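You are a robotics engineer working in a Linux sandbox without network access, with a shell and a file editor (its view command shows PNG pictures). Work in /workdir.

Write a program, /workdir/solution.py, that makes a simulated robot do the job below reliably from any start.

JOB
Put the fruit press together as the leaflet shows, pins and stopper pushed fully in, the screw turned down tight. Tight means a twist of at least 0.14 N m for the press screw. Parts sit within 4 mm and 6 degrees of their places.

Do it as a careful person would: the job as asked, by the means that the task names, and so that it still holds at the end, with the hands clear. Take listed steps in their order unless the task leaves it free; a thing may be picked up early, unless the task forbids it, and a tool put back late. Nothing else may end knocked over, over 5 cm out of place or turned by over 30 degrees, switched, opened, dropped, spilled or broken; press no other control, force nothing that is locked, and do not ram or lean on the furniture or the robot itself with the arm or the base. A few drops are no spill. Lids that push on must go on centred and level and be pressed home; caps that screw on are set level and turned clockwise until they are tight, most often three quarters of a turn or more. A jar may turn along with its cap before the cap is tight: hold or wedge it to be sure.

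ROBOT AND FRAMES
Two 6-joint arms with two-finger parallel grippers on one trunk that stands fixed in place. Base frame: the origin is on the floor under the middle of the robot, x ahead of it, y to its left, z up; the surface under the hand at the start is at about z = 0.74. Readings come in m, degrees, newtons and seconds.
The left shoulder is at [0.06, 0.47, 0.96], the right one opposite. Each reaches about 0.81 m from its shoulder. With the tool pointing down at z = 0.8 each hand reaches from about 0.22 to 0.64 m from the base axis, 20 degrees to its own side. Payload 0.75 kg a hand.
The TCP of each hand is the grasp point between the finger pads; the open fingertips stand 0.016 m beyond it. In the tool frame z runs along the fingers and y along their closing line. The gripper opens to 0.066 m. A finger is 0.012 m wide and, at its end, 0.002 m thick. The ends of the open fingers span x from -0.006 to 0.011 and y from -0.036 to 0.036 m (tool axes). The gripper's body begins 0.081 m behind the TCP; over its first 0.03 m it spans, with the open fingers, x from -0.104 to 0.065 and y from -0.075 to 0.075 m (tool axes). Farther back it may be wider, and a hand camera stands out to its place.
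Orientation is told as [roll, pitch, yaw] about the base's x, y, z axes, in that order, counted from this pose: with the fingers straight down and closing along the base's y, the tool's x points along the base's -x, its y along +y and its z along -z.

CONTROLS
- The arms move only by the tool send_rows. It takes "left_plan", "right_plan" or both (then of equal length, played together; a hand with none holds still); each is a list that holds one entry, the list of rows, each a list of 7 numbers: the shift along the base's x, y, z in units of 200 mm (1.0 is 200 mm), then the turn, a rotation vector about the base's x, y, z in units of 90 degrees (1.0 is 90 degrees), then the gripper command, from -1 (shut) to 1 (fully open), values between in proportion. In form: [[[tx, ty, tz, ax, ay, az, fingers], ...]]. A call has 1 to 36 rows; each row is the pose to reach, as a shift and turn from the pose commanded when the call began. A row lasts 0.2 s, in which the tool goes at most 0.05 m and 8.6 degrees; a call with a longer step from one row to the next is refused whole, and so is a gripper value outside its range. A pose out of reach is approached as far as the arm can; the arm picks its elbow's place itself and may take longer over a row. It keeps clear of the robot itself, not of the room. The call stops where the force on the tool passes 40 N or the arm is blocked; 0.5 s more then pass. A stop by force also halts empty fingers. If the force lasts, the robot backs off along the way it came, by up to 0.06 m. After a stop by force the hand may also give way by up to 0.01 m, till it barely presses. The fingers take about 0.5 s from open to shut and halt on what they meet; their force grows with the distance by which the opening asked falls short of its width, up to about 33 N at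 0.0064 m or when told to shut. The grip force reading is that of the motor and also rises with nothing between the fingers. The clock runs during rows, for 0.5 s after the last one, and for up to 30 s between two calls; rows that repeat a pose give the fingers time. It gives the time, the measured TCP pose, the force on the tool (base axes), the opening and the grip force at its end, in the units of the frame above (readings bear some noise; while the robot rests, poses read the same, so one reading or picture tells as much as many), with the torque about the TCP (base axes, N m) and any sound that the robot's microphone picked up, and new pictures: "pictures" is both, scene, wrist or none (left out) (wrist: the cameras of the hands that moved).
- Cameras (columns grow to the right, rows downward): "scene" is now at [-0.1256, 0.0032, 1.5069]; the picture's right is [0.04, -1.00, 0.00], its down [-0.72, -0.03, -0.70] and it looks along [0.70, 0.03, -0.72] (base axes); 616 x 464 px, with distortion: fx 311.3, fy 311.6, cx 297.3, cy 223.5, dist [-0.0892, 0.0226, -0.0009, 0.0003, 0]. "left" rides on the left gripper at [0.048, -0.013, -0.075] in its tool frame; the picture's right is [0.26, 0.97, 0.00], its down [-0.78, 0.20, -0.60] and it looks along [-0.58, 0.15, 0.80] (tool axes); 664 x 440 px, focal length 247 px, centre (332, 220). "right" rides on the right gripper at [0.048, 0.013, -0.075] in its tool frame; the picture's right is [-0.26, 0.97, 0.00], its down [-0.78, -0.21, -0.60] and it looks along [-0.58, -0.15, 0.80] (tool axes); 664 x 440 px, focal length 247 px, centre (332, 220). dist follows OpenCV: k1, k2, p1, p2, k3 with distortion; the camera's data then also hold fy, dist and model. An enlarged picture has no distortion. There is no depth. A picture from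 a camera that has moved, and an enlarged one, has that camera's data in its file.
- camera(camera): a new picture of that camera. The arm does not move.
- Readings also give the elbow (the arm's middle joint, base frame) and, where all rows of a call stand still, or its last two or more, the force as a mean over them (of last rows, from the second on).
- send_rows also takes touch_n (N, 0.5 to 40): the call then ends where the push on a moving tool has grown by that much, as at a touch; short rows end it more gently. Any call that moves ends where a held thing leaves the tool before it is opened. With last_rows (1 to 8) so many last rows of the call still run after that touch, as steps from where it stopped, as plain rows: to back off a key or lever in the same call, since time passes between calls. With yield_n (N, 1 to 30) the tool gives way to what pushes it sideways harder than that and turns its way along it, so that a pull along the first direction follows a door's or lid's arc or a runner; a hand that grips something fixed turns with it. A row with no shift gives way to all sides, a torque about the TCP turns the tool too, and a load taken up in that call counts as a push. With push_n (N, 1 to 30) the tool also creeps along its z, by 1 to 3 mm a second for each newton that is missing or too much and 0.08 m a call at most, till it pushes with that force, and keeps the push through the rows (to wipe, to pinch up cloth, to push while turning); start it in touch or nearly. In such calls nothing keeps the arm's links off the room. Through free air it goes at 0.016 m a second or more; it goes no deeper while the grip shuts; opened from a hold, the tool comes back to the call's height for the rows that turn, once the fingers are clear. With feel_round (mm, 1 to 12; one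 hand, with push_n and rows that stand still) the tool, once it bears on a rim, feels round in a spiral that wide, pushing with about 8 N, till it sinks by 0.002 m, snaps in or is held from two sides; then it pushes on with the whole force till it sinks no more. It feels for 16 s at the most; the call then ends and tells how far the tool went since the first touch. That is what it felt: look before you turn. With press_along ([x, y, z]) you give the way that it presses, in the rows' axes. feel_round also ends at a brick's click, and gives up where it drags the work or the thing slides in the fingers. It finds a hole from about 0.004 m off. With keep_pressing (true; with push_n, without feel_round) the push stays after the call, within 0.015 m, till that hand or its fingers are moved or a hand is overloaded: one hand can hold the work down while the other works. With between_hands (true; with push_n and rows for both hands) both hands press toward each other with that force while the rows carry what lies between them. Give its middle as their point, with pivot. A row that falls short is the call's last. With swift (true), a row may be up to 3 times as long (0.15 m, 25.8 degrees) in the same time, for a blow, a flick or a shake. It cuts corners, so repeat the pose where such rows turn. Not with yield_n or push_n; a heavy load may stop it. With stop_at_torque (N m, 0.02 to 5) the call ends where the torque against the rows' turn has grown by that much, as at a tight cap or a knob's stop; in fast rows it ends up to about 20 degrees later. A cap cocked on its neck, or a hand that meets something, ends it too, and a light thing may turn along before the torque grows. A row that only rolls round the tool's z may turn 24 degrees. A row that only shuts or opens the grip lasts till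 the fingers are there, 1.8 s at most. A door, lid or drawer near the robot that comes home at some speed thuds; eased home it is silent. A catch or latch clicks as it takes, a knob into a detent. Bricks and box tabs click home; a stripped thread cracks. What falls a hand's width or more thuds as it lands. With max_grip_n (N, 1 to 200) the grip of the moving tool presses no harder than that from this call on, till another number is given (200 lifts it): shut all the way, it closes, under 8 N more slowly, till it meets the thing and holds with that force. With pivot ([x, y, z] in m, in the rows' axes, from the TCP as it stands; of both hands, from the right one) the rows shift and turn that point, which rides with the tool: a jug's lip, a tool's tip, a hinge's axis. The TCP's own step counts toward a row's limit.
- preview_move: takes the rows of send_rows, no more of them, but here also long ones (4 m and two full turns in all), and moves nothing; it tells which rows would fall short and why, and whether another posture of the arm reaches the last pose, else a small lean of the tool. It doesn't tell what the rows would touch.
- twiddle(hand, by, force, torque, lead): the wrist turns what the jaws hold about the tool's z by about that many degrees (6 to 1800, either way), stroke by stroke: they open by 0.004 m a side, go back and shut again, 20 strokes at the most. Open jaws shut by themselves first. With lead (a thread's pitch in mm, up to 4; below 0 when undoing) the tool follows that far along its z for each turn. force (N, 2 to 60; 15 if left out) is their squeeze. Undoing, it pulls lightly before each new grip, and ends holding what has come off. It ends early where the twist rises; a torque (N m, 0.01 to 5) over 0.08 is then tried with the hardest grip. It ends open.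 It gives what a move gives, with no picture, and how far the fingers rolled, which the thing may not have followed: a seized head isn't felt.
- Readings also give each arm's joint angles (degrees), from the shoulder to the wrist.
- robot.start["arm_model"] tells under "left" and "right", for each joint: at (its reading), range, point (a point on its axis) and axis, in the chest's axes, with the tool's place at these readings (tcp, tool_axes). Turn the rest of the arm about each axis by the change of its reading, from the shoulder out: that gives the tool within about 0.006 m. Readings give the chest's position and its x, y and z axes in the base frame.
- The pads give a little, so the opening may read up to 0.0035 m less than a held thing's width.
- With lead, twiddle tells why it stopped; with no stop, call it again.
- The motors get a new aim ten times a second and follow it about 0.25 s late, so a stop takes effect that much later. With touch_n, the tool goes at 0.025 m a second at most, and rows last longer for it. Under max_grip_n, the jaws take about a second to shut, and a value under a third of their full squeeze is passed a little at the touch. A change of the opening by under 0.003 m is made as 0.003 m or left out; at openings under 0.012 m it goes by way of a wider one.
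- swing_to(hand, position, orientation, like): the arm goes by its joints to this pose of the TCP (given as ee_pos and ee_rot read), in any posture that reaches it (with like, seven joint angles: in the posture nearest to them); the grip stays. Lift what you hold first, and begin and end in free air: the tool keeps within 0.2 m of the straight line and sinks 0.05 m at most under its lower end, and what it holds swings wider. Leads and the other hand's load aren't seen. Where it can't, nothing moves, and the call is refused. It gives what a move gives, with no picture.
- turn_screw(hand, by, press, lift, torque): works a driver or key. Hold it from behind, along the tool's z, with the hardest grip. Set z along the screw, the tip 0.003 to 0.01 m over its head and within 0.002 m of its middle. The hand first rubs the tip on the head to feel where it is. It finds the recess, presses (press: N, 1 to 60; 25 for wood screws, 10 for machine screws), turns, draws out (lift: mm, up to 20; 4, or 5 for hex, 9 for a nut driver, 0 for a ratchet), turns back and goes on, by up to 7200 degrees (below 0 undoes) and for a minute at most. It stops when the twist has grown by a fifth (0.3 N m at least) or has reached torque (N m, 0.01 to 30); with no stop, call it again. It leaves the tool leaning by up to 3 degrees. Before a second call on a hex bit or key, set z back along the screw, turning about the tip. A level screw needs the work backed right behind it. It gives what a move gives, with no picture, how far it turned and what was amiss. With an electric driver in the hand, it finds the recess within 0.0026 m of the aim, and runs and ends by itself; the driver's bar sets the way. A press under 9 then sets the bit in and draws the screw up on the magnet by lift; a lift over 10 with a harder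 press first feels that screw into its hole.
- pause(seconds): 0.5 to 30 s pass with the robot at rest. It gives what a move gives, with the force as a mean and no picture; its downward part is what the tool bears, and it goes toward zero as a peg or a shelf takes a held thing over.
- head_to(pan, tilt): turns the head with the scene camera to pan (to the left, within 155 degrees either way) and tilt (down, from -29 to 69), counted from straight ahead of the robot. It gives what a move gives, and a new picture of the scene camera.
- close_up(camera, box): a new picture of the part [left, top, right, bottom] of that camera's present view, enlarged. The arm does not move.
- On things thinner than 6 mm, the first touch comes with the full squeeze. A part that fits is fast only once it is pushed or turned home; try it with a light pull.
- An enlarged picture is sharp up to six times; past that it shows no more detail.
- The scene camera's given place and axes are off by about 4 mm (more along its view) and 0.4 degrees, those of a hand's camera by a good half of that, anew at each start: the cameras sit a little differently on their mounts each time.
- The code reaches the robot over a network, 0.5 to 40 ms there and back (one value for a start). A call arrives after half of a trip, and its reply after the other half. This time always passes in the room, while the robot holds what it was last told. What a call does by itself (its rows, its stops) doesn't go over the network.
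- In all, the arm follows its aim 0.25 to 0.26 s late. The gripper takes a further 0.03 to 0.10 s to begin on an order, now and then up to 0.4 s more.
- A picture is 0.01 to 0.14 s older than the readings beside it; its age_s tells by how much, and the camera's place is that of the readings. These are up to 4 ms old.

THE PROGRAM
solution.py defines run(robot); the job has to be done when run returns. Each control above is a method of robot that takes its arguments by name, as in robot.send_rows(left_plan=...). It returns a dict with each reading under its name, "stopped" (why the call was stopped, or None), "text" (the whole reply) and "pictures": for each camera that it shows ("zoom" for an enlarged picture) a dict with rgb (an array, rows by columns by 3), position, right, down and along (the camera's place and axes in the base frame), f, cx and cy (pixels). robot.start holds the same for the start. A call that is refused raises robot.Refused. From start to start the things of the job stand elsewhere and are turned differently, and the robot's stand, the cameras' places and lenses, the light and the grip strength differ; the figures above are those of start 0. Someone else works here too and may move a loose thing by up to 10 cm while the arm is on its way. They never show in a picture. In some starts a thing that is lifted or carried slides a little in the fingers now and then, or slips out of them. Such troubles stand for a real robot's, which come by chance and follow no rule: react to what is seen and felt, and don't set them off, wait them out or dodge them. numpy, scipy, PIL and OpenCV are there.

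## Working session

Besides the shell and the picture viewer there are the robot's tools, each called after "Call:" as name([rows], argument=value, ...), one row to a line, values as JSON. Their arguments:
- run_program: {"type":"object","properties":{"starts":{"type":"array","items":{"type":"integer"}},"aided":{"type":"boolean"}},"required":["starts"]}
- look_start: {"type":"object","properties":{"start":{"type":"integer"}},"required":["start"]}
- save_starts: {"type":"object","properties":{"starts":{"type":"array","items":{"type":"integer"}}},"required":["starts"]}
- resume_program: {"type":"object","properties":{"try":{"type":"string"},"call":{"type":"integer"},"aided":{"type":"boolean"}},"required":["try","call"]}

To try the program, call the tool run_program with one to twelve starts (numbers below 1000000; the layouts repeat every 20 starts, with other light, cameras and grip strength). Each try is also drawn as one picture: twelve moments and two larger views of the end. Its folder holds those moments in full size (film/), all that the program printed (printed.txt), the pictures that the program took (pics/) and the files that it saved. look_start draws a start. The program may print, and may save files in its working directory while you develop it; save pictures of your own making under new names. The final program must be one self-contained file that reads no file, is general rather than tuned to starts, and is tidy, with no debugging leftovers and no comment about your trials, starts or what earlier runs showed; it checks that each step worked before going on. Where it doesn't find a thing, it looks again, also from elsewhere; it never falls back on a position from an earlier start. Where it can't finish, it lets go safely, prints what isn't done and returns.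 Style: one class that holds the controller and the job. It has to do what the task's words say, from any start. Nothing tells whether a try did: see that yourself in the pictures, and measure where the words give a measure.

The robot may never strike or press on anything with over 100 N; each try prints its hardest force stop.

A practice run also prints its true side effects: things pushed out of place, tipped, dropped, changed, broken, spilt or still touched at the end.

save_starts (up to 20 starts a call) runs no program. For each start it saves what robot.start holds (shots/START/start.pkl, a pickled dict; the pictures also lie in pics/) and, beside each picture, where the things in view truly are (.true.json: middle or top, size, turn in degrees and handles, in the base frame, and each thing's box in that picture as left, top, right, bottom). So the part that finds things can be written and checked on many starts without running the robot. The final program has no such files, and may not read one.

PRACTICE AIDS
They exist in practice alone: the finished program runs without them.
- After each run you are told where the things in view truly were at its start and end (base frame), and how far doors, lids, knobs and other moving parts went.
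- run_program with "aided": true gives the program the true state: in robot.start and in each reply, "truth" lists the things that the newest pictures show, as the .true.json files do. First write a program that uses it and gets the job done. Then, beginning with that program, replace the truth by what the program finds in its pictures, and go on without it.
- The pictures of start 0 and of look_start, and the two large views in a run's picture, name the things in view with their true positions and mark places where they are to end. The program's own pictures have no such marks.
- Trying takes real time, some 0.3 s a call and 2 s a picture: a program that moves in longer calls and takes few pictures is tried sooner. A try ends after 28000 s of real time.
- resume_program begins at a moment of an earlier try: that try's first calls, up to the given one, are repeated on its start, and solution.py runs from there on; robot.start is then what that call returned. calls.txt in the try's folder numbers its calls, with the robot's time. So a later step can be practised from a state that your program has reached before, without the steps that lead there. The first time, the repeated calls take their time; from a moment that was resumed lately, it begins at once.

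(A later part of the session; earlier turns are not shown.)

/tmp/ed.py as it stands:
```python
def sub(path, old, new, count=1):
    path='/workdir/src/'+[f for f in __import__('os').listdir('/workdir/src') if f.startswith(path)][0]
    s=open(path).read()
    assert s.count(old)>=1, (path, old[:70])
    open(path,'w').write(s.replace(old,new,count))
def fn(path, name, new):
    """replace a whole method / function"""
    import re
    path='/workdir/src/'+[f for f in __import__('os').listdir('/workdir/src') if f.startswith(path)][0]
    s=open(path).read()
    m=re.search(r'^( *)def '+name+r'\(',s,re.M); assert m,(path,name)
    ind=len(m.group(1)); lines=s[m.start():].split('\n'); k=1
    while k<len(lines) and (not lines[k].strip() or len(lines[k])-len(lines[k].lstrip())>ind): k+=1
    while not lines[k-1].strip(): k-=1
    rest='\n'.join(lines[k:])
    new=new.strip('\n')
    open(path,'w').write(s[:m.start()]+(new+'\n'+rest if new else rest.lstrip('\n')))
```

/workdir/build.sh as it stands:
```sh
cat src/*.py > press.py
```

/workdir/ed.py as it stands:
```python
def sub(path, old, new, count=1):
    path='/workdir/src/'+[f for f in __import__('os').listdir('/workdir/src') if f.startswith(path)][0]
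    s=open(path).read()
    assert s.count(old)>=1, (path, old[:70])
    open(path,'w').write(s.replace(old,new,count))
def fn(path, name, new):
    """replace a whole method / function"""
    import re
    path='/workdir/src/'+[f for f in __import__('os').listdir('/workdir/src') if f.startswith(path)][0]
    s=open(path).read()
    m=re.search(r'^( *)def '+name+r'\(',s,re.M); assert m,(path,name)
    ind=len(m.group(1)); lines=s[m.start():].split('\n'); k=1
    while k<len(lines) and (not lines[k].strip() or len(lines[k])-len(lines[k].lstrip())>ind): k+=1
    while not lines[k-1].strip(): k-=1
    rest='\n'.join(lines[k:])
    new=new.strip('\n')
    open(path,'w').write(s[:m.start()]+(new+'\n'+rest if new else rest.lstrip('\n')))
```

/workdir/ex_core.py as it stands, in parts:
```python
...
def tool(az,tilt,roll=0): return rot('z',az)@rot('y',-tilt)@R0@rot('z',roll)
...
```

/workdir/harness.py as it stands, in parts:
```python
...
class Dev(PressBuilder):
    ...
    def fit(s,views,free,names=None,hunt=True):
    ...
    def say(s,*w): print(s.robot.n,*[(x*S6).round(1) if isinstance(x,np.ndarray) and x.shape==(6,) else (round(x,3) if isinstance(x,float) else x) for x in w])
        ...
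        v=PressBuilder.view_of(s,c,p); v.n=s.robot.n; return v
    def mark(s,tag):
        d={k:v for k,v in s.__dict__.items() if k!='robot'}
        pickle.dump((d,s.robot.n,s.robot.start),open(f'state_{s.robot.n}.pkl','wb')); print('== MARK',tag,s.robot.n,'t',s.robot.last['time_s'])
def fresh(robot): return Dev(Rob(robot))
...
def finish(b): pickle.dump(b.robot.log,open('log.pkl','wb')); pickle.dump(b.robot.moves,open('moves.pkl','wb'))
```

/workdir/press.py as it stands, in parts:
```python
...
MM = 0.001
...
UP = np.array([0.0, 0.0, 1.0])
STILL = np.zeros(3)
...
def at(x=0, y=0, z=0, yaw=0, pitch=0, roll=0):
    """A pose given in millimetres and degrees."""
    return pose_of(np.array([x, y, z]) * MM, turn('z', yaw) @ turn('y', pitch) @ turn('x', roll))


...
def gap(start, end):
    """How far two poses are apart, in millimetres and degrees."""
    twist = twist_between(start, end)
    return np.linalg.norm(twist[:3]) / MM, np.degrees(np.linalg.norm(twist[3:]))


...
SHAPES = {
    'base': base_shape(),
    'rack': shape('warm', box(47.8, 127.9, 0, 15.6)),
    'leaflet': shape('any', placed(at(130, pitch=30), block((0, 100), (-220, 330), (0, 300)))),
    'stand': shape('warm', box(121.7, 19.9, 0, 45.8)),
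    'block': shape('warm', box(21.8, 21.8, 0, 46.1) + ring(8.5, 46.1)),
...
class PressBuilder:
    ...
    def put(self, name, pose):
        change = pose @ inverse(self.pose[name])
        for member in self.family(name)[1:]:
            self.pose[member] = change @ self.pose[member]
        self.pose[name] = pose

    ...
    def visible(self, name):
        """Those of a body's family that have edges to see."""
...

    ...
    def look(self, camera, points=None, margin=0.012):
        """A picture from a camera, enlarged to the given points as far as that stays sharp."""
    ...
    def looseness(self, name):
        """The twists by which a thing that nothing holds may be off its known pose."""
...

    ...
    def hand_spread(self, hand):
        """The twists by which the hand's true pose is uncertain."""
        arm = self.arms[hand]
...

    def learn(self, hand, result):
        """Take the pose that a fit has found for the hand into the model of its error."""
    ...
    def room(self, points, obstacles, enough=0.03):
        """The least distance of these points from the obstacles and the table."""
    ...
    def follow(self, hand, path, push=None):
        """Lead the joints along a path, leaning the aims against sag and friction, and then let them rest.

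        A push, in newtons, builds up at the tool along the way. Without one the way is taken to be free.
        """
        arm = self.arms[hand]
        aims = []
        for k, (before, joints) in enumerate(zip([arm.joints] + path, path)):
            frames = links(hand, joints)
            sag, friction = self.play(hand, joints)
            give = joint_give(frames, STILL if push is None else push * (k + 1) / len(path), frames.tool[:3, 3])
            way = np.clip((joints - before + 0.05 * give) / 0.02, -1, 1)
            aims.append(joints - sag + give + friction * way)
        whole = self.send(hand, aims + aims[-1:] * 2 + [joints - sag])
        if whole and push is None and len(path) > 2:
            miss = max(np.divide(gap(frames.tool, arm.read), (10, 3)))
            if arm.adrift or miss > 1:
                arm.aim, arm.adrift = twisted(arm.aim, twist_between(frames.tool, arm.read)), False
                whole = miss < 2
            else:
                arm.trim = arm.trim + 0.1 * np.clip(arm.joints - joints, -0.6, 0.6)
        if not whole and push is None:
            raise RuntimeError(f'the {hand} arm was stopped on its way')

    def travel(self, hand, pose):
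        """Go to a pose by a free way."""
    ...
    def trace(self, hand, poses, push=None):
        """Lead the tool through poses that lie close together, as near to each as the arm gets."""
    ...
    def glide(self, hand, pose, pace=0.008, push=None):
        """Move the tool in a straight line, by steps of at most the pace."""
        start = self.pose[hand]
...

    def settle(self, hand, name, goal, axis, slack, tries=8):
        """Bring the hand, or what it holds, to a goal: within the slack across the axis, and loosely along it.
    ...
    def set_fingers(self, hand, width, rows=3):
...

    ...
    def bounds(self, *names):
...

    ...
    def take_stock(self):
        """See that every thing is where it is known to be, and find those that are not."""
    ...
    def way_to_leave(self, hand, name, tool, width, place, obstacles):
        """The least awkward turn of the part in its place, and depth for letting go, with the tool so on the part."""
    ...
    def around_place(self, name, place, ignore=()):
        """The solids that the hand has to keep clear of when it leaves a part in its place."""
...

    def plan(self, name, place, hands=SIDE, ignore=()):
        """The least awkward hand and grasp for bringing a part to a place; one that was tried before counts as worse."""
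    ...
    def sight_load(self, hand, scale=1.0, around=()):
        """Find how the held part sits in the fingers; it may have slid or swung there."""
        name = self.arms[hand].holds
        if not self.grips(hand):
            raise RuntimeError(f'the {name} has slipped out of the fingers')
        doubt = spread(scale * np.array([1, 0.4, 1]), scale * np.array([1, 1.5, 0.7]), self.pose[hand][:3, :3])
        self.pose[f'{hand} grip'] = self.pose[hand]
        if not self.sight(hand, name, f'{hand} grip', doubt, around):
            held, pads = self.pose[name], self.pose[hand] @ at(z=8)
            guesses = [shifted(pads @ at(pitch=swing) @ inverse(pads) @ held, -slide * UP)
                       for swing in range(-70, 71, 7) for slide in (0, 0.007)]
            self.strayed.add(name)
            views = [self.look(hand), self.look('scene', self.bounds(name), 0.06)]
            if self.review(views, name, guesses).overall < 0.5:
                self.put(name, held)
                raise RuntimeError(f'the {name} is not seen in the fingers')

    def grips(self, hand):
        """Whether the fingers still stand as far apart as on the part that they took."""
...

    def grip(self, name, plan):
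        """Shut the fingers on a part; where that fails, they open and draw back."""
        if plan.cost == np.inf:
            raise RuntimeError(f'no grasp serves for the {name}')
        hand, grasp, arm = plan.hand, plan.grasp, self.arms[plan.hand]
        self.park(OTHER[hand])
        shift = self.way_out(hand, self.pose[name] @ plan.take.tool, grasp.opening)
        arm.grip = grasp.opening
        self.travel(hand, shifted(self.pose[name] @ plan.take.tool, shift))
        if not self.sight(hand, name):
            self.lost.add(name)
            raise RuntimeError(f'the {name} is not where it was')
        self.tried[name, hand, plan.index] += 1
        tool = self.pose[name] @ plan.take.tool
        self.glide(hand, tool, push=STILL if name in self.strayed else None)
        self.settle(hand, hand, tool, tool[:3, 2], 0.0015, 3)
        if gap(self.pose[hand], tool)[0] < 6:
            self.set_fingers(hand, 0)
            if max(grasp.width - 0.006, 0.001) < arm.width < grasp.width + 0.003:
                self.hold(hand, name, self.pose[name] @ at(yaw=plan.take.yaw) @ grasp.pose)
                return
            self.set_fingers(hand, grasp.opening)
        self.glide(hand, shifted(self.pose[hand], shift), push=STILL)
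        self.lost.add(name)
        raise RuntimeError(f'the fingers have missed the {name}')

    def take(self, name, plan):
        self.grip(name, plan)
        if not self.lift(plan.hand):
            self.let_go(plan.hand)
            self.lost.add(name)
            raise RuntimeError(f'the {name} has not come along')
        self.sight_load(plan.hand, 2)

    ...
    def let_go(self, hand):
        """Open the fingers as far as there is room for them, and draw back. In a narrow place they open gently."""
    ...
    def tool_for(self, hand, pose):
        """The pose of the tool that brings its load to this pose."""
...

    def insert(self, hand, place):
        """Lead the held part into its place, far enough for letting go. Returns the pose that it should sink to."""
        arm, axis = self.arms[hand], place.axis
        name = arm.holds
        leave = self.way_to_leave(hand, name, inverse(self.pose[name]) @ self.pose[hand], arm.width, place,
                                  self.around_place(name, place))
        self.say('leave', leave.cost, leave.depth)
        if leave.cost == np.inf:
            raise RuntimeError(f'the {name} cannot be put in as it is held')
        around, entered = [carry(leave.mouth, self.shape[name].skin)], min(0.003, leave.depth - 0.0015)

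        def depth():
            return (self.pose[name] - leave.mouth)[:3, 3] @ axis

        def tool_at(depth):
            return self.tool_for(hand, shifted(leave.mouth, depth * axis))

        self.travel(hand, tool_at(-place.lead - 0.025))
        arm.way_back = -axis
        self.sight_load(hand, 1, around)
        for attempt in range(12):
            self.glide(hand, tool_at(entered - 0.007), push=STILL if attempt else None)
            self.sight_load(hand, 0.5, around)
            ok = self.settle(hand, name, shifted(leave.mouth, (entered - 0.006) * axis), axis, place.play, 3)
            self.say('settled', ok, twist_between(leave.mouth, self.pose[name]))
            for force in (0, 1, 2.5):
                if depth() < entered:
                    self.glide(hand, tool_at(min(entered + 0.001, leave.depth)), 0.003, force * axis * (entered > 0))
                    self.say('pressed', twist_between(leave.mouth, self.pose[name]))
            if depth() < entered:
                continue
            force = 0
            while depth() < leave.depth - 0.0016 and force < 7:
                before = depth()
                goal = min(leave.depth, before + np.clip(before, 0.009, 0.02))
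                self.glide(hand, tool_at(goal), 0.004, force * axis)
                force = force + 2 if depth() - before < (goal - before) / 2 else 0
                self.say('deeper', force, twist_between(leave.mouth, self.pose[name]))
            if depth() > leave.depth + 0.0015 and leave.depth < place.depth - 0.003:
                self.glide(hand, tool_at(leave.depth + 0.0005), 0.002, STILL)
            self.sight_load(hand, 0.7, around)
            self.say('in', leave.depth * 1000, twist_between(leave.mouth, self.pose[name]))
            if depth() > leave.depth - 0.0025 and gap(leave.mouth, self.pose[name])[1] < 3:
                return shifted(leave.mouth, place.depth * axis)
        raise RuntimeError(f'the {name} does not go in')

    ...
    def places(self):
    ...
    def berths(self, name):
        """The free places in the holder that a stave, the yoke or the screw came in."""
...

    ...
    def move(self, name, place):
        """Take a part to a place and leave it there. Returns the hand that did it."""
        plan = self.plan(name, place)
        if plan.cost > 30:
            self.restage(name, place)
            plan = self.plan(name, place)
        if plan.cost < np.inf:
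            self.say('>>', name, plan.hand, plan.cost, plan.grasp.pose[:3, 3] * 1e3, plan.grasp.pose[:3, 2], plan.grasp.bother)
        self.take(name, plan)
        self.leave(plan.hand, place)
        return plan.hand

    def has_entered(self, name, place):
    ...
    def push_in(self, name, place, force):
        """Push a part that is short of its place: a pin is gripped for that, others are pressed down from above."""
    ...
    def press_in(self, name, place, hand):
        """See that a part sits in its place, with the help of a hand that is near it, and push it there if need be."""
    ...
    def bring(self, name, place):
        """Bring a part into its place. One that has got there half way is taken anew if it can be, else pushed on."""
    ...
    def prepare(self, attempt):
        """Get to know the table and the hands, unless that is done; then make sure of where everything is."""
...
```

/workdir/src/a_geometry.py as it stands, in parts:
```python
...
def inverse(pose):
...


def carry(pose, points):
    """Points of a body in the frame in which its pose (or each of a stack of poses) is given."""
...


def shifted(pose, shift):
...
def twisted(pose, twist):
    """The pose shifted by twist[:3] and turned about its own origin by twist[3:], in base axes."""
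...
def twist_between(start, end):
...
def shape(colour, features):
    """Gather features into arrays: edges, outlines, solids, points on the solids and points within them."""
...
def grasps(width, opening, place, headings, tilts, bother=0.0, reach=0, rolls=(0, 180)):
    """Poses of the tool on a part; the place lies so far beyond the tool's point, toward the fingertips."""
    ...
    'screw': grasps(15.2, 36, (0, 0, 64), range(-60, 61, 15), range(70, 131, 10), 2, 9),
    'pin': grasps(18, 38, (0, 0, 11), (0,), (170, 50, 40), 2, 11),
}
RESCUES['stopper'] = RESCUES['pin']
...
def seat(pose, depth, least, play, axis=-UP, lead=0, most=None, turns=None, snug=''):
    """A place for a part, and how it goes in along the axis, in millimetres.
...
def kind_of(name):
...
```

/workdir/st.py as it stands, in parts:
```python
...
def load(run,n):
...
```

```bash
cd /workdir; python3 - <<'E'
from ed import *
sub('d',"STILL if push is None else push * (k + 1) / len(path)","STILL if push is None else push * min(1, (k + 1) / min(3, len(path)))")
sub('d',"A push, in newtons, builds up at the tool along the way.","A push, in newtons, builds up at the tool in the first steps.")
fn('f','sight','''
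    def sight(self, hand, name, body=None, doubt=None, around=(), slides=()):
        """Look at a part with the hand's and the scene's camera, and fit the hand and the body that bears the part.

        The body may be well off its known pose, or have slid down by so much. Tells whether the part was seen.
        """
        body, doubt = (name, self.looseness(name)) if body is None else (body, doubt)
        views = [self.look(hand), self.look('scene', np.concatenate([self.bounds(name), *around]))]
        result = self.fit(views, {hand: self.hand_spread(hand), body: doubt})
        first, options = self.pose[body], []
        for slide, scale in ((0, 1), (0, 4), *product(slides, [2])):
            self.put(body, shifted(first, -slide * UP))
            trial = self.fit(views, {body: scale * doubt}, self.visible(body))
            options.append((trial.evidence - 1.5 - 0.04 * trial.shown, self.pose[body]) if options
                           else (trial.evidence, first))
        self.put(body, max(options, key=lambda option: option[0])[1])
        if self.pose[body] is not first:
            result = self.fit(views, {hand: self.hand_spread(hand), body: doubt}, hunt=False)
        if result.overall > 0.45:
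            self.learn(hand, result)
        self.last_sight = result
        return result.share[name] > 0.45
''')
sub('f',"if not self.sight(hand, name, f'{hand} grip', doubt, around):","if not self.sight(hand, name, f'{hand} grip', doubt, around, (0.004, 0.008, 0.012, 0.017)):")
sub('f',"""        self.settle(hand, hand, tool, tool[:3, 2], 0.0015, 3)
        if gap(self.pose[hand], tool)[0] < 6:""","""        self.settle(hand, hand, tool, tool[:3, 2], 0.0015, 3)
        if gap(self.pose[hand], tool)[0] > 4:
            self.set_fingers(hand, max(grasp.width + 0.005, 0.0125))
            self.glide(hand, tool, 0.003, STILL)
        if gap(self.pose[hand], tool)[0] < 6:""")
fn('f','lift','''
    def rub(self, hand, pose, axis, radius, force):
        """Lead the held part once round a small circle about a pose, rocking it and pushing it along the axis."""
        across = np.linalg.svd(axis[None])[2][1:]
        angles = np.linspace(0, 2.4 * np.pi, int(10 + 3 * radius / MM))
        twists = [radius * np.r_[(np.cos(angle), np.sin(angle)) @ across, 6 * np.sin(2.3 * angle) * axis] for angle in angles]
        self.trace(hand, [self.tool_for(hand, twisted(pose, twist)) for twist in twists + [np.zeros(6)]], force * axis)

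    def slide(self, hand, origin, axis, goal, force=0):
        """Lead the held part along a line, to so far from its origin; where it binds, rub it and push harder.

        Returns how far it has got.
        """
        name, stalls = self.arms[hand].holds, 0
        reached = (self.pose[name] - origin)[:3, 3] @ axis
        while reached < goal - 0.0016 and stalls < 5 and self.grips(hand):
            step = min(goal - reached, 0.004 if stalls else np.clip(reached, 0.009, 0.02))
            pose, push = shifted(origin, (reached + step) * axis), force + (0, 1, 2.5, 4, 6)[stalls]
            if stalls < 2:
                self.glide(hand, self.tool_for(hand, pose), 0.004, push * axis)
            else:
                self.rub(hand, pose, axis, 0.0015, push)
            before, reached = reached, (self.pose[name] - origin)[:3, 3] @ axis
            stalls = stalls + 1 if reached - before < step / 2 else 0
            self.say('slid', stalls, twist_between(origin, self.pose[name]))
        return reached

    def lift(self, hand, way=UP):
        """Draw the held part out of what it stands in. Tells whether it came."""
        name = self.arms[hand].holds
        points, obstacles = self.bounds(name), self.obstacles(hand)
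        length = next((length for length in np.arange(0.025, 0.11, 0.005)
                       if self.room(points + length * way, obstacles) > 0.012), 0.03)
        return self.slide(hand, self.pose[name], way, length, 1.5 * way[2]) > length - 0.012 and self.grips(hand)
''')
fn('f','insert','''
    def insert(self, hand, place):
        """Lead the held part into its place, far enough for letting go. Returns the pose that it should sink to."""
        arm, axis = self.arms[hand], place.axis
        name = arm.holds
        leave = self.way_to_leave(hand, name, inverse(self.pose[name]) @ self.pose[hand], arm.width, place,
                                  self.around_place(name, place))
        self.say('leave', leave.cost, leave.depth)
        if leave.cost == np.inf:
            raise RuntimeError(f'the {name} cannot be put in as it is held')
        around, entered = [carry(leave.mouth, self.shape[name].skin)], min(0.003, leave.depth - 0.0015)

        def depth():
            return (self.pose[name] - leave.mouth)[:3, 3] @ axis

        def pose_at(depth):
            return shifted(leave.mouth, depth * axis)

        self.travel(hand, self.tool_for(hand, pose_at(-place.lead - 0.025)))
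        arm.way_back = -axis
        self.sight_load(hand, 1, around)
        for attempt in range(6):
            if attempt:
                self.slide(hand, leave.mouth, -axis, 0.009 - entered, 1)
            self.glide(hand, self.tool_for(hand, pose_at(entered - 0.007)), push=STILL if attempt else None)
            self.sight_load(hand, 0.5, around)
            ok = self.settle(hand, name, pose_at(entered - 0.006), axis, place.play, 3)
            self.say('settled', ok, twist_between(leave.mouth, self.pose[name]))
            inside = pose_at(min(entered + 0.001, leave.depth))
            for force in (0, 1):
                if depth() < entered:
                    self.glide(hand, self.tool_for(hand, inside), 0.003, force * axis)
                    self.say('pressed', twist_between(leave.mouth, self.pose[name]))
            for radius in (1.2, 2.4, 3.6)[:attempt + 2]:
                if depth() < entered and self.grips(hand):
                    self.rub(hand, inside, axis, radius * MM, 1.5)
                    self.say('rubbed', twist_between(leave.mouth, self.pose[name]))
            if depth() < entered:
                continue
            if self.slide(hand, leave.mouth, axis, leave.depth) > leave.depth + 0.0015 < place.depth - 0.0015:
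                self.glide(hand, self.tool_for(hand, pose_at(leave.depth + 0.0005)), 0.002, STILL)
            self.sight_load(hand, 0.7, around)
            self.say('in', leave.depth * 1000, twist_between(leave.mouth, self.pose[name]))
            if depth() > min(leave.depth - 0.0025, place.least + 0.002) and gap(leave.mouth, self.pose[name])[1] < 3:
                return pose_at(place.depth)
        raise RuntimeError(f'the {name} does not go in')
''')
sub('g',"""        self.leave(plan.hand, place)
        return plan.hand""","""        self.leave(plan.hand, place)
        self.tried[name, plan.hand, plan.index] -= 1
        return plan.hand""")
sub('g',"""            self.let_go(plan.hand)
            return plan.hand""","""            self.let_go(plan.hand)
            self.tried[name, plan.hand, plan.index] -= 0.7
            return plan.hand""")
sub('a',"""    'pin': grasps(18, 38, (0, 0, 11), (0,), (170, 50, 40), 2, 11),
""","""    'pin': grasps(18, 38, (0, 0, 11), (0,), (170, 50, 40), 2, 11) + grasps(18, 26, (0, 0, 11), (0,), range(50, 131, 20), 2, 11)
    + grasps(47.5, 62, (0, 0, 23.7), (0,), (0,), 4, 11, rolls=(0,))[:0],
""")
sub('a',"""
    + grasps(47.5, 62, (0, 0, 23.7), (0,), (0,), 4, 11, rolls=(0,))[:0],
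""",""",
""")
E
sh build.sh; cp solution.py tmp/sol_full.py; cat > solution.py <<'E'
import sys; sys.path.insert(0,'/workdir')
from harness import *
def run(robot):
    b=fresh(robot)
    try:
        b.prepare(0)
        for k in range(3):
            b.move('screw',(lambda p:p)(seat(b.pose['block']@at(z=4),42,41,.75,turns=(0,180)))); b.tried['screw','right',-1]=0
            for key in list(b.tried): pass
            b.take_stock()
        for k in range(2):
            b.bring('yoke',b.places()['yoke']); b.take_stock()
            if k<1: del b.done['yoke']; b.move('yoke',b.berths('yoke')[0]); b.take_stock()
        for n in ('pin 0','pin 1'):
            b.bring(n,b.places()[n]); b.truth(n)
        for k in range(2):
          for n in ('pin 0','pin 1'):
            b.press_in(n,b.done[n],b.push_in(n,b.done[n],0)); b.truth(n)
    except Exception: traceback.print_exc(limit=-3); b.mark('fail')
    finish(b); print('\n'*1500)
E
python3 - <<'E'
s=open('/workdir/harness.py').read()
s=s.replace("    def mark(s,tag):",'''    def truth(s,name):
        """truth of the thing nearest to the model's, against the model (both relative to the base)"""
        T=s.robot.truth
        if isinstance(T,dict): T=T.get('things',[])
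        if not T: return
        off=s.pose['base'][:3,3]-(.585,.05,.74); sk=SHAPES[kind_of(name)].skin
        mid=carry(s.pose[name],((sk.min(0)+sk.max(0))/2)[None])[0]-off
        t=min(T,key=lambda t:np.linalg.norm(np.array(t['centre'])-mid))
        print('   TRUTH',name,t['name'],(np.array(t['centre'])*1e3).round(1),t.get('turn_deg',t.get('yaw_deg')),'model',(mid*1e3).round(1))
    def mark(s,tag):''')
open('/workdir/harness.py','w').write(s)
E
python3 -c "
import json,glob
print(json.load(open(glob.glob('/workdir/shots/0/pics/*scene.true.json')[0]))['things'][-1])"
```

```text
{'name': 'spout stopper', 'centre': [0.601, -0.297, 0.761], 'size': [0.018, 0.048, 0.018], 'yaw': -90.0, 'tilt': 0, 'foot_top_z': [0.752, 0.77], 'box': [392, 221, 398, 234]}
```

```bash
cd /workdir; sed -i "s/t.get('turn_deg',t.get('yaw_deg'))/t['yaw'],t['tilt']/" harness.py
```

```text
(no output)
```

Call:
run_program(starts=[41,43,44], aided=true)

```text
start 41: the program ran to its end; ended at 107 s after 54 calls; force stops 0; side effects: pr screw is still touched; picture: runs/039_start41/film.png
truly, at the start (base frame, m): basket stave middle [0.6, 0.441, 0.801], turned -90.0 degrees; basket stave middle [0.6, 0.377, 0.801], turned -90.0 degrees; basket stave middle [0.6, 0.313, 0.801], turned -90.0 degrees; basket stave middle [0.6, 0.249, 0.801], turned -90.0 degrees; basket stave middle [0.66, 0.441, 0.801], turned -90.0 degrees; basket stave middle [0.66, 0.377, 0.801], turned -90.0 degrees; basket stave middle [0.66, 0.313, 0.801], turned -90.0 degrees; basket stave middle [0.66, 0.249, 0.801], turned -90.0 degrees; wide black hoop middle [0.403, 0.271, 0.753], turned -79.0 degrees; narrow bright hoop middle [0.389, 0.448, 0.748], turned -86.0 degrees;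 press plunger middle [0.443, -0.168, 0.807], turned -73.0 degrees; thrust cap middle [0.536, -0.295, 0.75], turned -85.0 degrees; press yoke middle [0.565, -0.385, 0.856], turned 0.0 degrees; yoke pin middle [0.601, -0.213, 0.761], turned -90.0 degrees; yoke pin middle [0.601, -0.255, 0.761], turned -90.0 degrees; spout stopper middle [0.601, -0.297, 0.761], turned -90.0 degrees
truly, at the end (base frame, m): basket stave middle [0.6, 0.441, 0.801], turned -90.0 degrees; basket stave middle [0.6, 0.377, 0.801], turned -90.0 degrees; basket stave middle [0.6, 0.313, 0.801], turned -90.0 degrees; basket stave middle [0.6, 0.249, 0.801], turned -90.0 degrees; basket stave middle [0.66, 0.441, 0.801], turned -90.0 degrees; basket stave middle [0.66, 0.377, 0.801], turned -90.0 degrees; basket stave middle [0.66, 0.313, 0.801], turned -90.0 degrees; basket stave middle [0.66, 0.249, 0.801], turned -90.0 degrees; wide black hoop middle [0.403, 0.271, 0.753], turned -79.0 degrees; narrow bright hoop middle [0.389, 0.448, 0.748], turned -86.0 degrees; press plunger middle [0.443, -0.168, 0.807], turned -73.0 degrees; thrust cap middle [0.536, -0.295, 0.75], turned -85.0 degrees; press yoke middle [0.565, -0.385, 0.856], turned 0.0 degrees; yoke pin middle [0.601, -0.213, 0.761], turned -90.0 degrees; yoke pin middle [0.601, -0.255, 0.761], turned -90.0 degrees; spout stopper middle [0.601, -0.297, 0.761], turned -90.0 degrees
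4 glance leaflet 0.00/0
== MARK ready 44 t 86.6
44 >> screw right 0.5 [-4.07 -0.72 67.28] [ 0.93  0.16 -0.34] 0.5
47   sight screw all 0.81 part 0.71/124 hand [ 0.1 -3.6 -1.8  0.1 -0.4 -0.1] part [-0.3  0.3  0.2  0.2 -0.1 -0.3] w 36.0
51 slid 0 [ 0.2  0.1 11.5 -0.1 -0.2  0. ]
52 slid 0 [ 0.8  1.  26.6  0.2 -0.1  0.2]
53 slid 0 [ 0.7  0.6 50.7  0.4 -0.3  0. ]
54 slid 0 [ 1.   1.4 59.1  0.3 -0.3  0.2]
Traceback (most recent call last):
  File "/workdir/press.py", line 1851, in move
    self.take(name, plan)
    ~~~~~~~~~^^^^^^^^^^^^
  File "/workdir/press.py", line 1462, in take
    self.sight_load(plan.hand, 2)
    ~~~~~~~~~~~~~~~^^^^^^^^^^^^^^
  File "/workdir/press.py", line 1412, in sight_load
    if not self.sight(hand, name, f'{hand} grip', doubt, around, (0.004, 0.008, 0.012, 0.017)):
           ~~~~~~~~~~^^^^^^^^^^^^^^^^^^^^^^^^^^^^^^^^^^^^^^^^^^^^^^^^^^^^^^^^^^^^^^^^^^^^^^^^^
TypeError: Dev.sight() takes from 3 to 6 positional arguments but 7 were given
== MARK fail 54 t 106.6

start 43: the program ran to its end; ended at 105 s after 53 calls; force stops 0; side effects: pr screw is still touched; picture: runs/039_start43/film.png
truly, at the start (base frame, m): basket stave middle [0.6, 0.441, 0.801], turned -90.0 degrees; basket stave middle [0.6, 0.377, 0.801], turned -90.0 degrees; basket stave middle [0.6, 0.313, 0.801], turned -90.0 degrees; basket stave middle [0.6, 0.249, 0.801], turned -90.0 degrees; basket stave middle [0.66, 0.441, 0.801], turned -90.0 degrees; basket stave middle [0.66, 0.377, 0.801], turned -90.0 degrees; basket stave middle [0.66, 0.313, 0.801], turned -90.0 degrees; basket stave middle [0.66, 0.249, 0.801], turned -90.0 degrees; wide black hoop middle [0.383, 0.272, 0.753], turned -95.0 degrees; narrow bright hoop middle [0.411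, 0.489, 0.748], turned -72.0 degrees; press plunger middle [0.389, -0.122, 0.807], turned -84.0 degrees; thrust cap middle [0.433, -0.251, 0.75], turned -109.0 degrees; press yoke middle [0.565, -0.385, 0.856], turned 0.0 degrees; yoke pin middle [0.601, -0.213, 0.761], turned -90.0 degrees; yoke pin middle [0.601, -0.255, 0.761], turned -90.0 degrees; spout stopper middle [0.601, -0.297, 0.761], turned -90.0 degrees
truly, at the end (base frame, m): basket stave middle [0.6, 0.441, 0.801], turned -90.0 degrees; basket stave middle [0.6, 0.377, 0.801], turned -90.0 degrees; basket stave middle [0.6, 0.313, 0.801], turned -90.0 degrees; basket stave middle [0.6, 0.249, 0.801], turned -90.0 degrees; basket stave middle [0.66, 0.441, 0.801], turned -90.0 degrees; basket stave middle [0.66, 0.377, 0.801], turned -90.0 degrees; basket stave middle [0.66, 0.313, 0.801], turned -90.0 degrees; basket stave middle [0.66, 0.249, 0.801], turned -90.0 degrees; wide black hoop middle [0.383, 0.272, 0.753], turned -95.0 degrees; narrow bright hoop middle [0.411, 0.489, 0.748], turned -72.0 degrees; press plunger middle [0.389, -0.122, 0.807], turned -84.0 degrees; thrust cap middle [0.433, -0.251, 0.75], turned -109.0 degrees; press yoke middle [0.565, -0.385, 0.856], turned 0.0 degrees; yoke pin middle [0.601, -0.213, 0.761], turned -90.0 degrees; yoke pin middle [0.601, -0.255, 0.761], turned -90.0 degrees; spout stopper middle [0.601, -0.297, 0.761], turned -90.0 degrees
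 0.57/84 leaflet 0.00/0
== MARK ready 44 t 86.3
44 >> screw right 0.5 [-4.07 -0.72 67.28] [ 0.93  0.16 -0.34] 0.5
47   sight screw all 0.67 part 0.72/129 hand [-3.4 -2.8 -0.7 -0.1 -0.1 -0.2] part [-0.2  0.2  0.1  0.3 -0.2  0.2] w 36.0
50 slid 0 [ 0.8  0.6 10.8  0.1 -0.3  0.2]
51 slid 0 [ 1.5  1.9 25.9  0.2 -0.3  0.3]
52 slid 0 [ 1.7  0.4 49.   0.2 -0.2 -0.1]
53 slid 0 [-0.2  1.1 57.3  0.1 -0.3 -0. ]
Traceback (most recent call last):
  File "/workdir/press.py", line 1851, in move
    self.take(name, plan)
    ~~~~~~~~~^^^^^^^^^^^^
  File "/workdir/press.py", line 1462, in take
    self.sight_load(plan.hand, 2)
    ~~~~~~~~~~~~~~~^^^^^^^^^^^^^^
  File "/workdir/press.py", line 1412, in sight_load
    if not self.sight(hand, name, f'{hand} grip', doubt, around, (0.004, 0.008, 0.012, 0.017)):
           ~~~~~~~~~~^^^^^^^^^^^^^^^^^^^^^^^^^^^^^^^^^^^^^^^^^^^^^^^^^^^^^^^^^^^^^^^^^^^^^^^^^
TypeError: Dev.sight() takes from 3 to 6 positional arguments but 7 were given
== MARK fail 53 t 105.0

start 44: the program ran to its end; ended at 107 s after 53 calls; force stops 0; side effects: pr screw is still touched; picture: runs/039_start44/film.png
truly, at the start (base frame, m): basket stave middle [0.6, 0.441, 0.801], turned -90.0 degrees; basket stave middle [0.6, 0.377, 0.801], turned -90.0 degrees; basket stave middle [0.6, 0.313, 0.801], turned -90.0 degrees; basket stave middle [0.6, 0.249, 0.801], turned -90.0 degrees; basket stave middle [0.66, 0.441, 0.801], turned -90.0 degrees; basket stave middle [0.66, 0.377, 0.801], turned -90.0 degrees; basket stave middle [0.66, 0.313, 0.801], turned -90.0 degrees; basket stave middle [0.66, 0.249, 0.801], turned -90.0 degrees; wide black hoop middle [0.431, 0.22, 0.753], turned -107.0 degrees; narrow bright hoop middle [0.467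, 0.423, 0.748], turned -96.0 degrees; press plunger middle [0.457, -0.114, 0.807], turned -116.0 degrees; thrust cap middle [0.498, -0.301, 0.75], turned -96.0 degrees; press yoke middle [0.565, -0.385, 0.856], turned 0.0 degrees; yoke pin middle [0.601, -0.213, 0.761], turned -90.0 degrees; yoke pin middle [0.601, -0.255, 0.761], turned -90.0 degrees; spout stopper middle [0.601, -0.297, 0.761], turned -90.0 degrees
truly, at the end (base frame, m): basket stave middle [0.6, 0.441, 0.801], turned -90.0 degrees; basket stave middle [0.6, 0.377, 0.801], turned -90.0 degrees; basket stave middle [0.6, 0.313, 0.801], turned -90.0 degrees; basket stave middle [0.6, 0.249, 0.801], turned -90.0 degrees; basket stave middle [0.66, 0.441, 0.801], turned -90.0 degrees; basket stave middle [0.66, 0.377, 0.801], turned -90.0 degrees; basket stave middle [0.66, 0.313, 0.801], turned -90.0 degrees; basket stave middle [0.66, 0.249, 0.801], turned -90.0 degrees; wide black hoop middle [0.431, 0.22, 0.753], turned -107.0 degrees; narrow bright hoop middle [0.467, 0.423, 0.748], turned -96.0 degrees; press plunger middle [0.457, -0.114, 0.807], turned -116.0 degrees; thrust cap middle [0.498, -0.301, 0.75], turned -96.0 degrees; press yoke middle [0.565, -0.385, 0.856], turned 0.0 degrees; yoke pin middle [0.601, -0.213, 0.761], turned -90.0 degrees; yoke pin middle [0.601, -0.255, 0.761], turned -90.0 degrees; spout stopper middle [0.601, -0.297, 0.761], turned -90.0 degrees
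4 glance leaflet 0.00/0
== MARK ready 44 t 88.1
44 >> screw right 0.5 [-4.07 -0.72 67.28] [ 0.93  0.16 -0.34] 0.5
47   sight screw all 0.79 part 0.71/130 hand [ 0.3 -0.8  0.7  0.1 -0.2 -0.1] part [-0.3 -0.   0.   0.1  0.  -0.3] w 36.0
50 slid 0 [-0.1  0.8 13.1  0.  -0.1  0.2]
51 slid 0 [ 0.3 -0.5 28.8 -0.  -0.2 -0.2]
52 slid 0 [ 1.7 -0.1 51.8  0.1 -0.2 -0.3]
53 slid 0 [ 1.9  0.8 59.   0.1 -0.3  0. ]
Traceback (most recent call last):
  File "/workdir/press.py", line 1851, in move
    self.take(name, plan)
    ~~~~~~~~~^^^^^^^^^^^^
  File "/workdir/press.py", line 1462, in take
    self.sight_load(plan.hand, 2)
    ~~~~~~~~~~~~~~~^^^^^^^^^^^^^^
  File "/workdir/press.py", line 1412, in sight_load
    if not self.sight(hand, name, f'{hand} grip', doubt, around, (0.004, 0.008, 0.012, 0.017)):
           ~~~~~~~~~~^^^^^^^^^^^^^^^^^^^^^^^^^^^^^^^^^^^^^^^^^^^^^^^^^^^^^^^^^^^^^^^^^^^^^^^^^
TypeError: Dev.sight() takes from 3 to 6 positional arguments but 7 were given
== MARK fail 53 t 106.9
```

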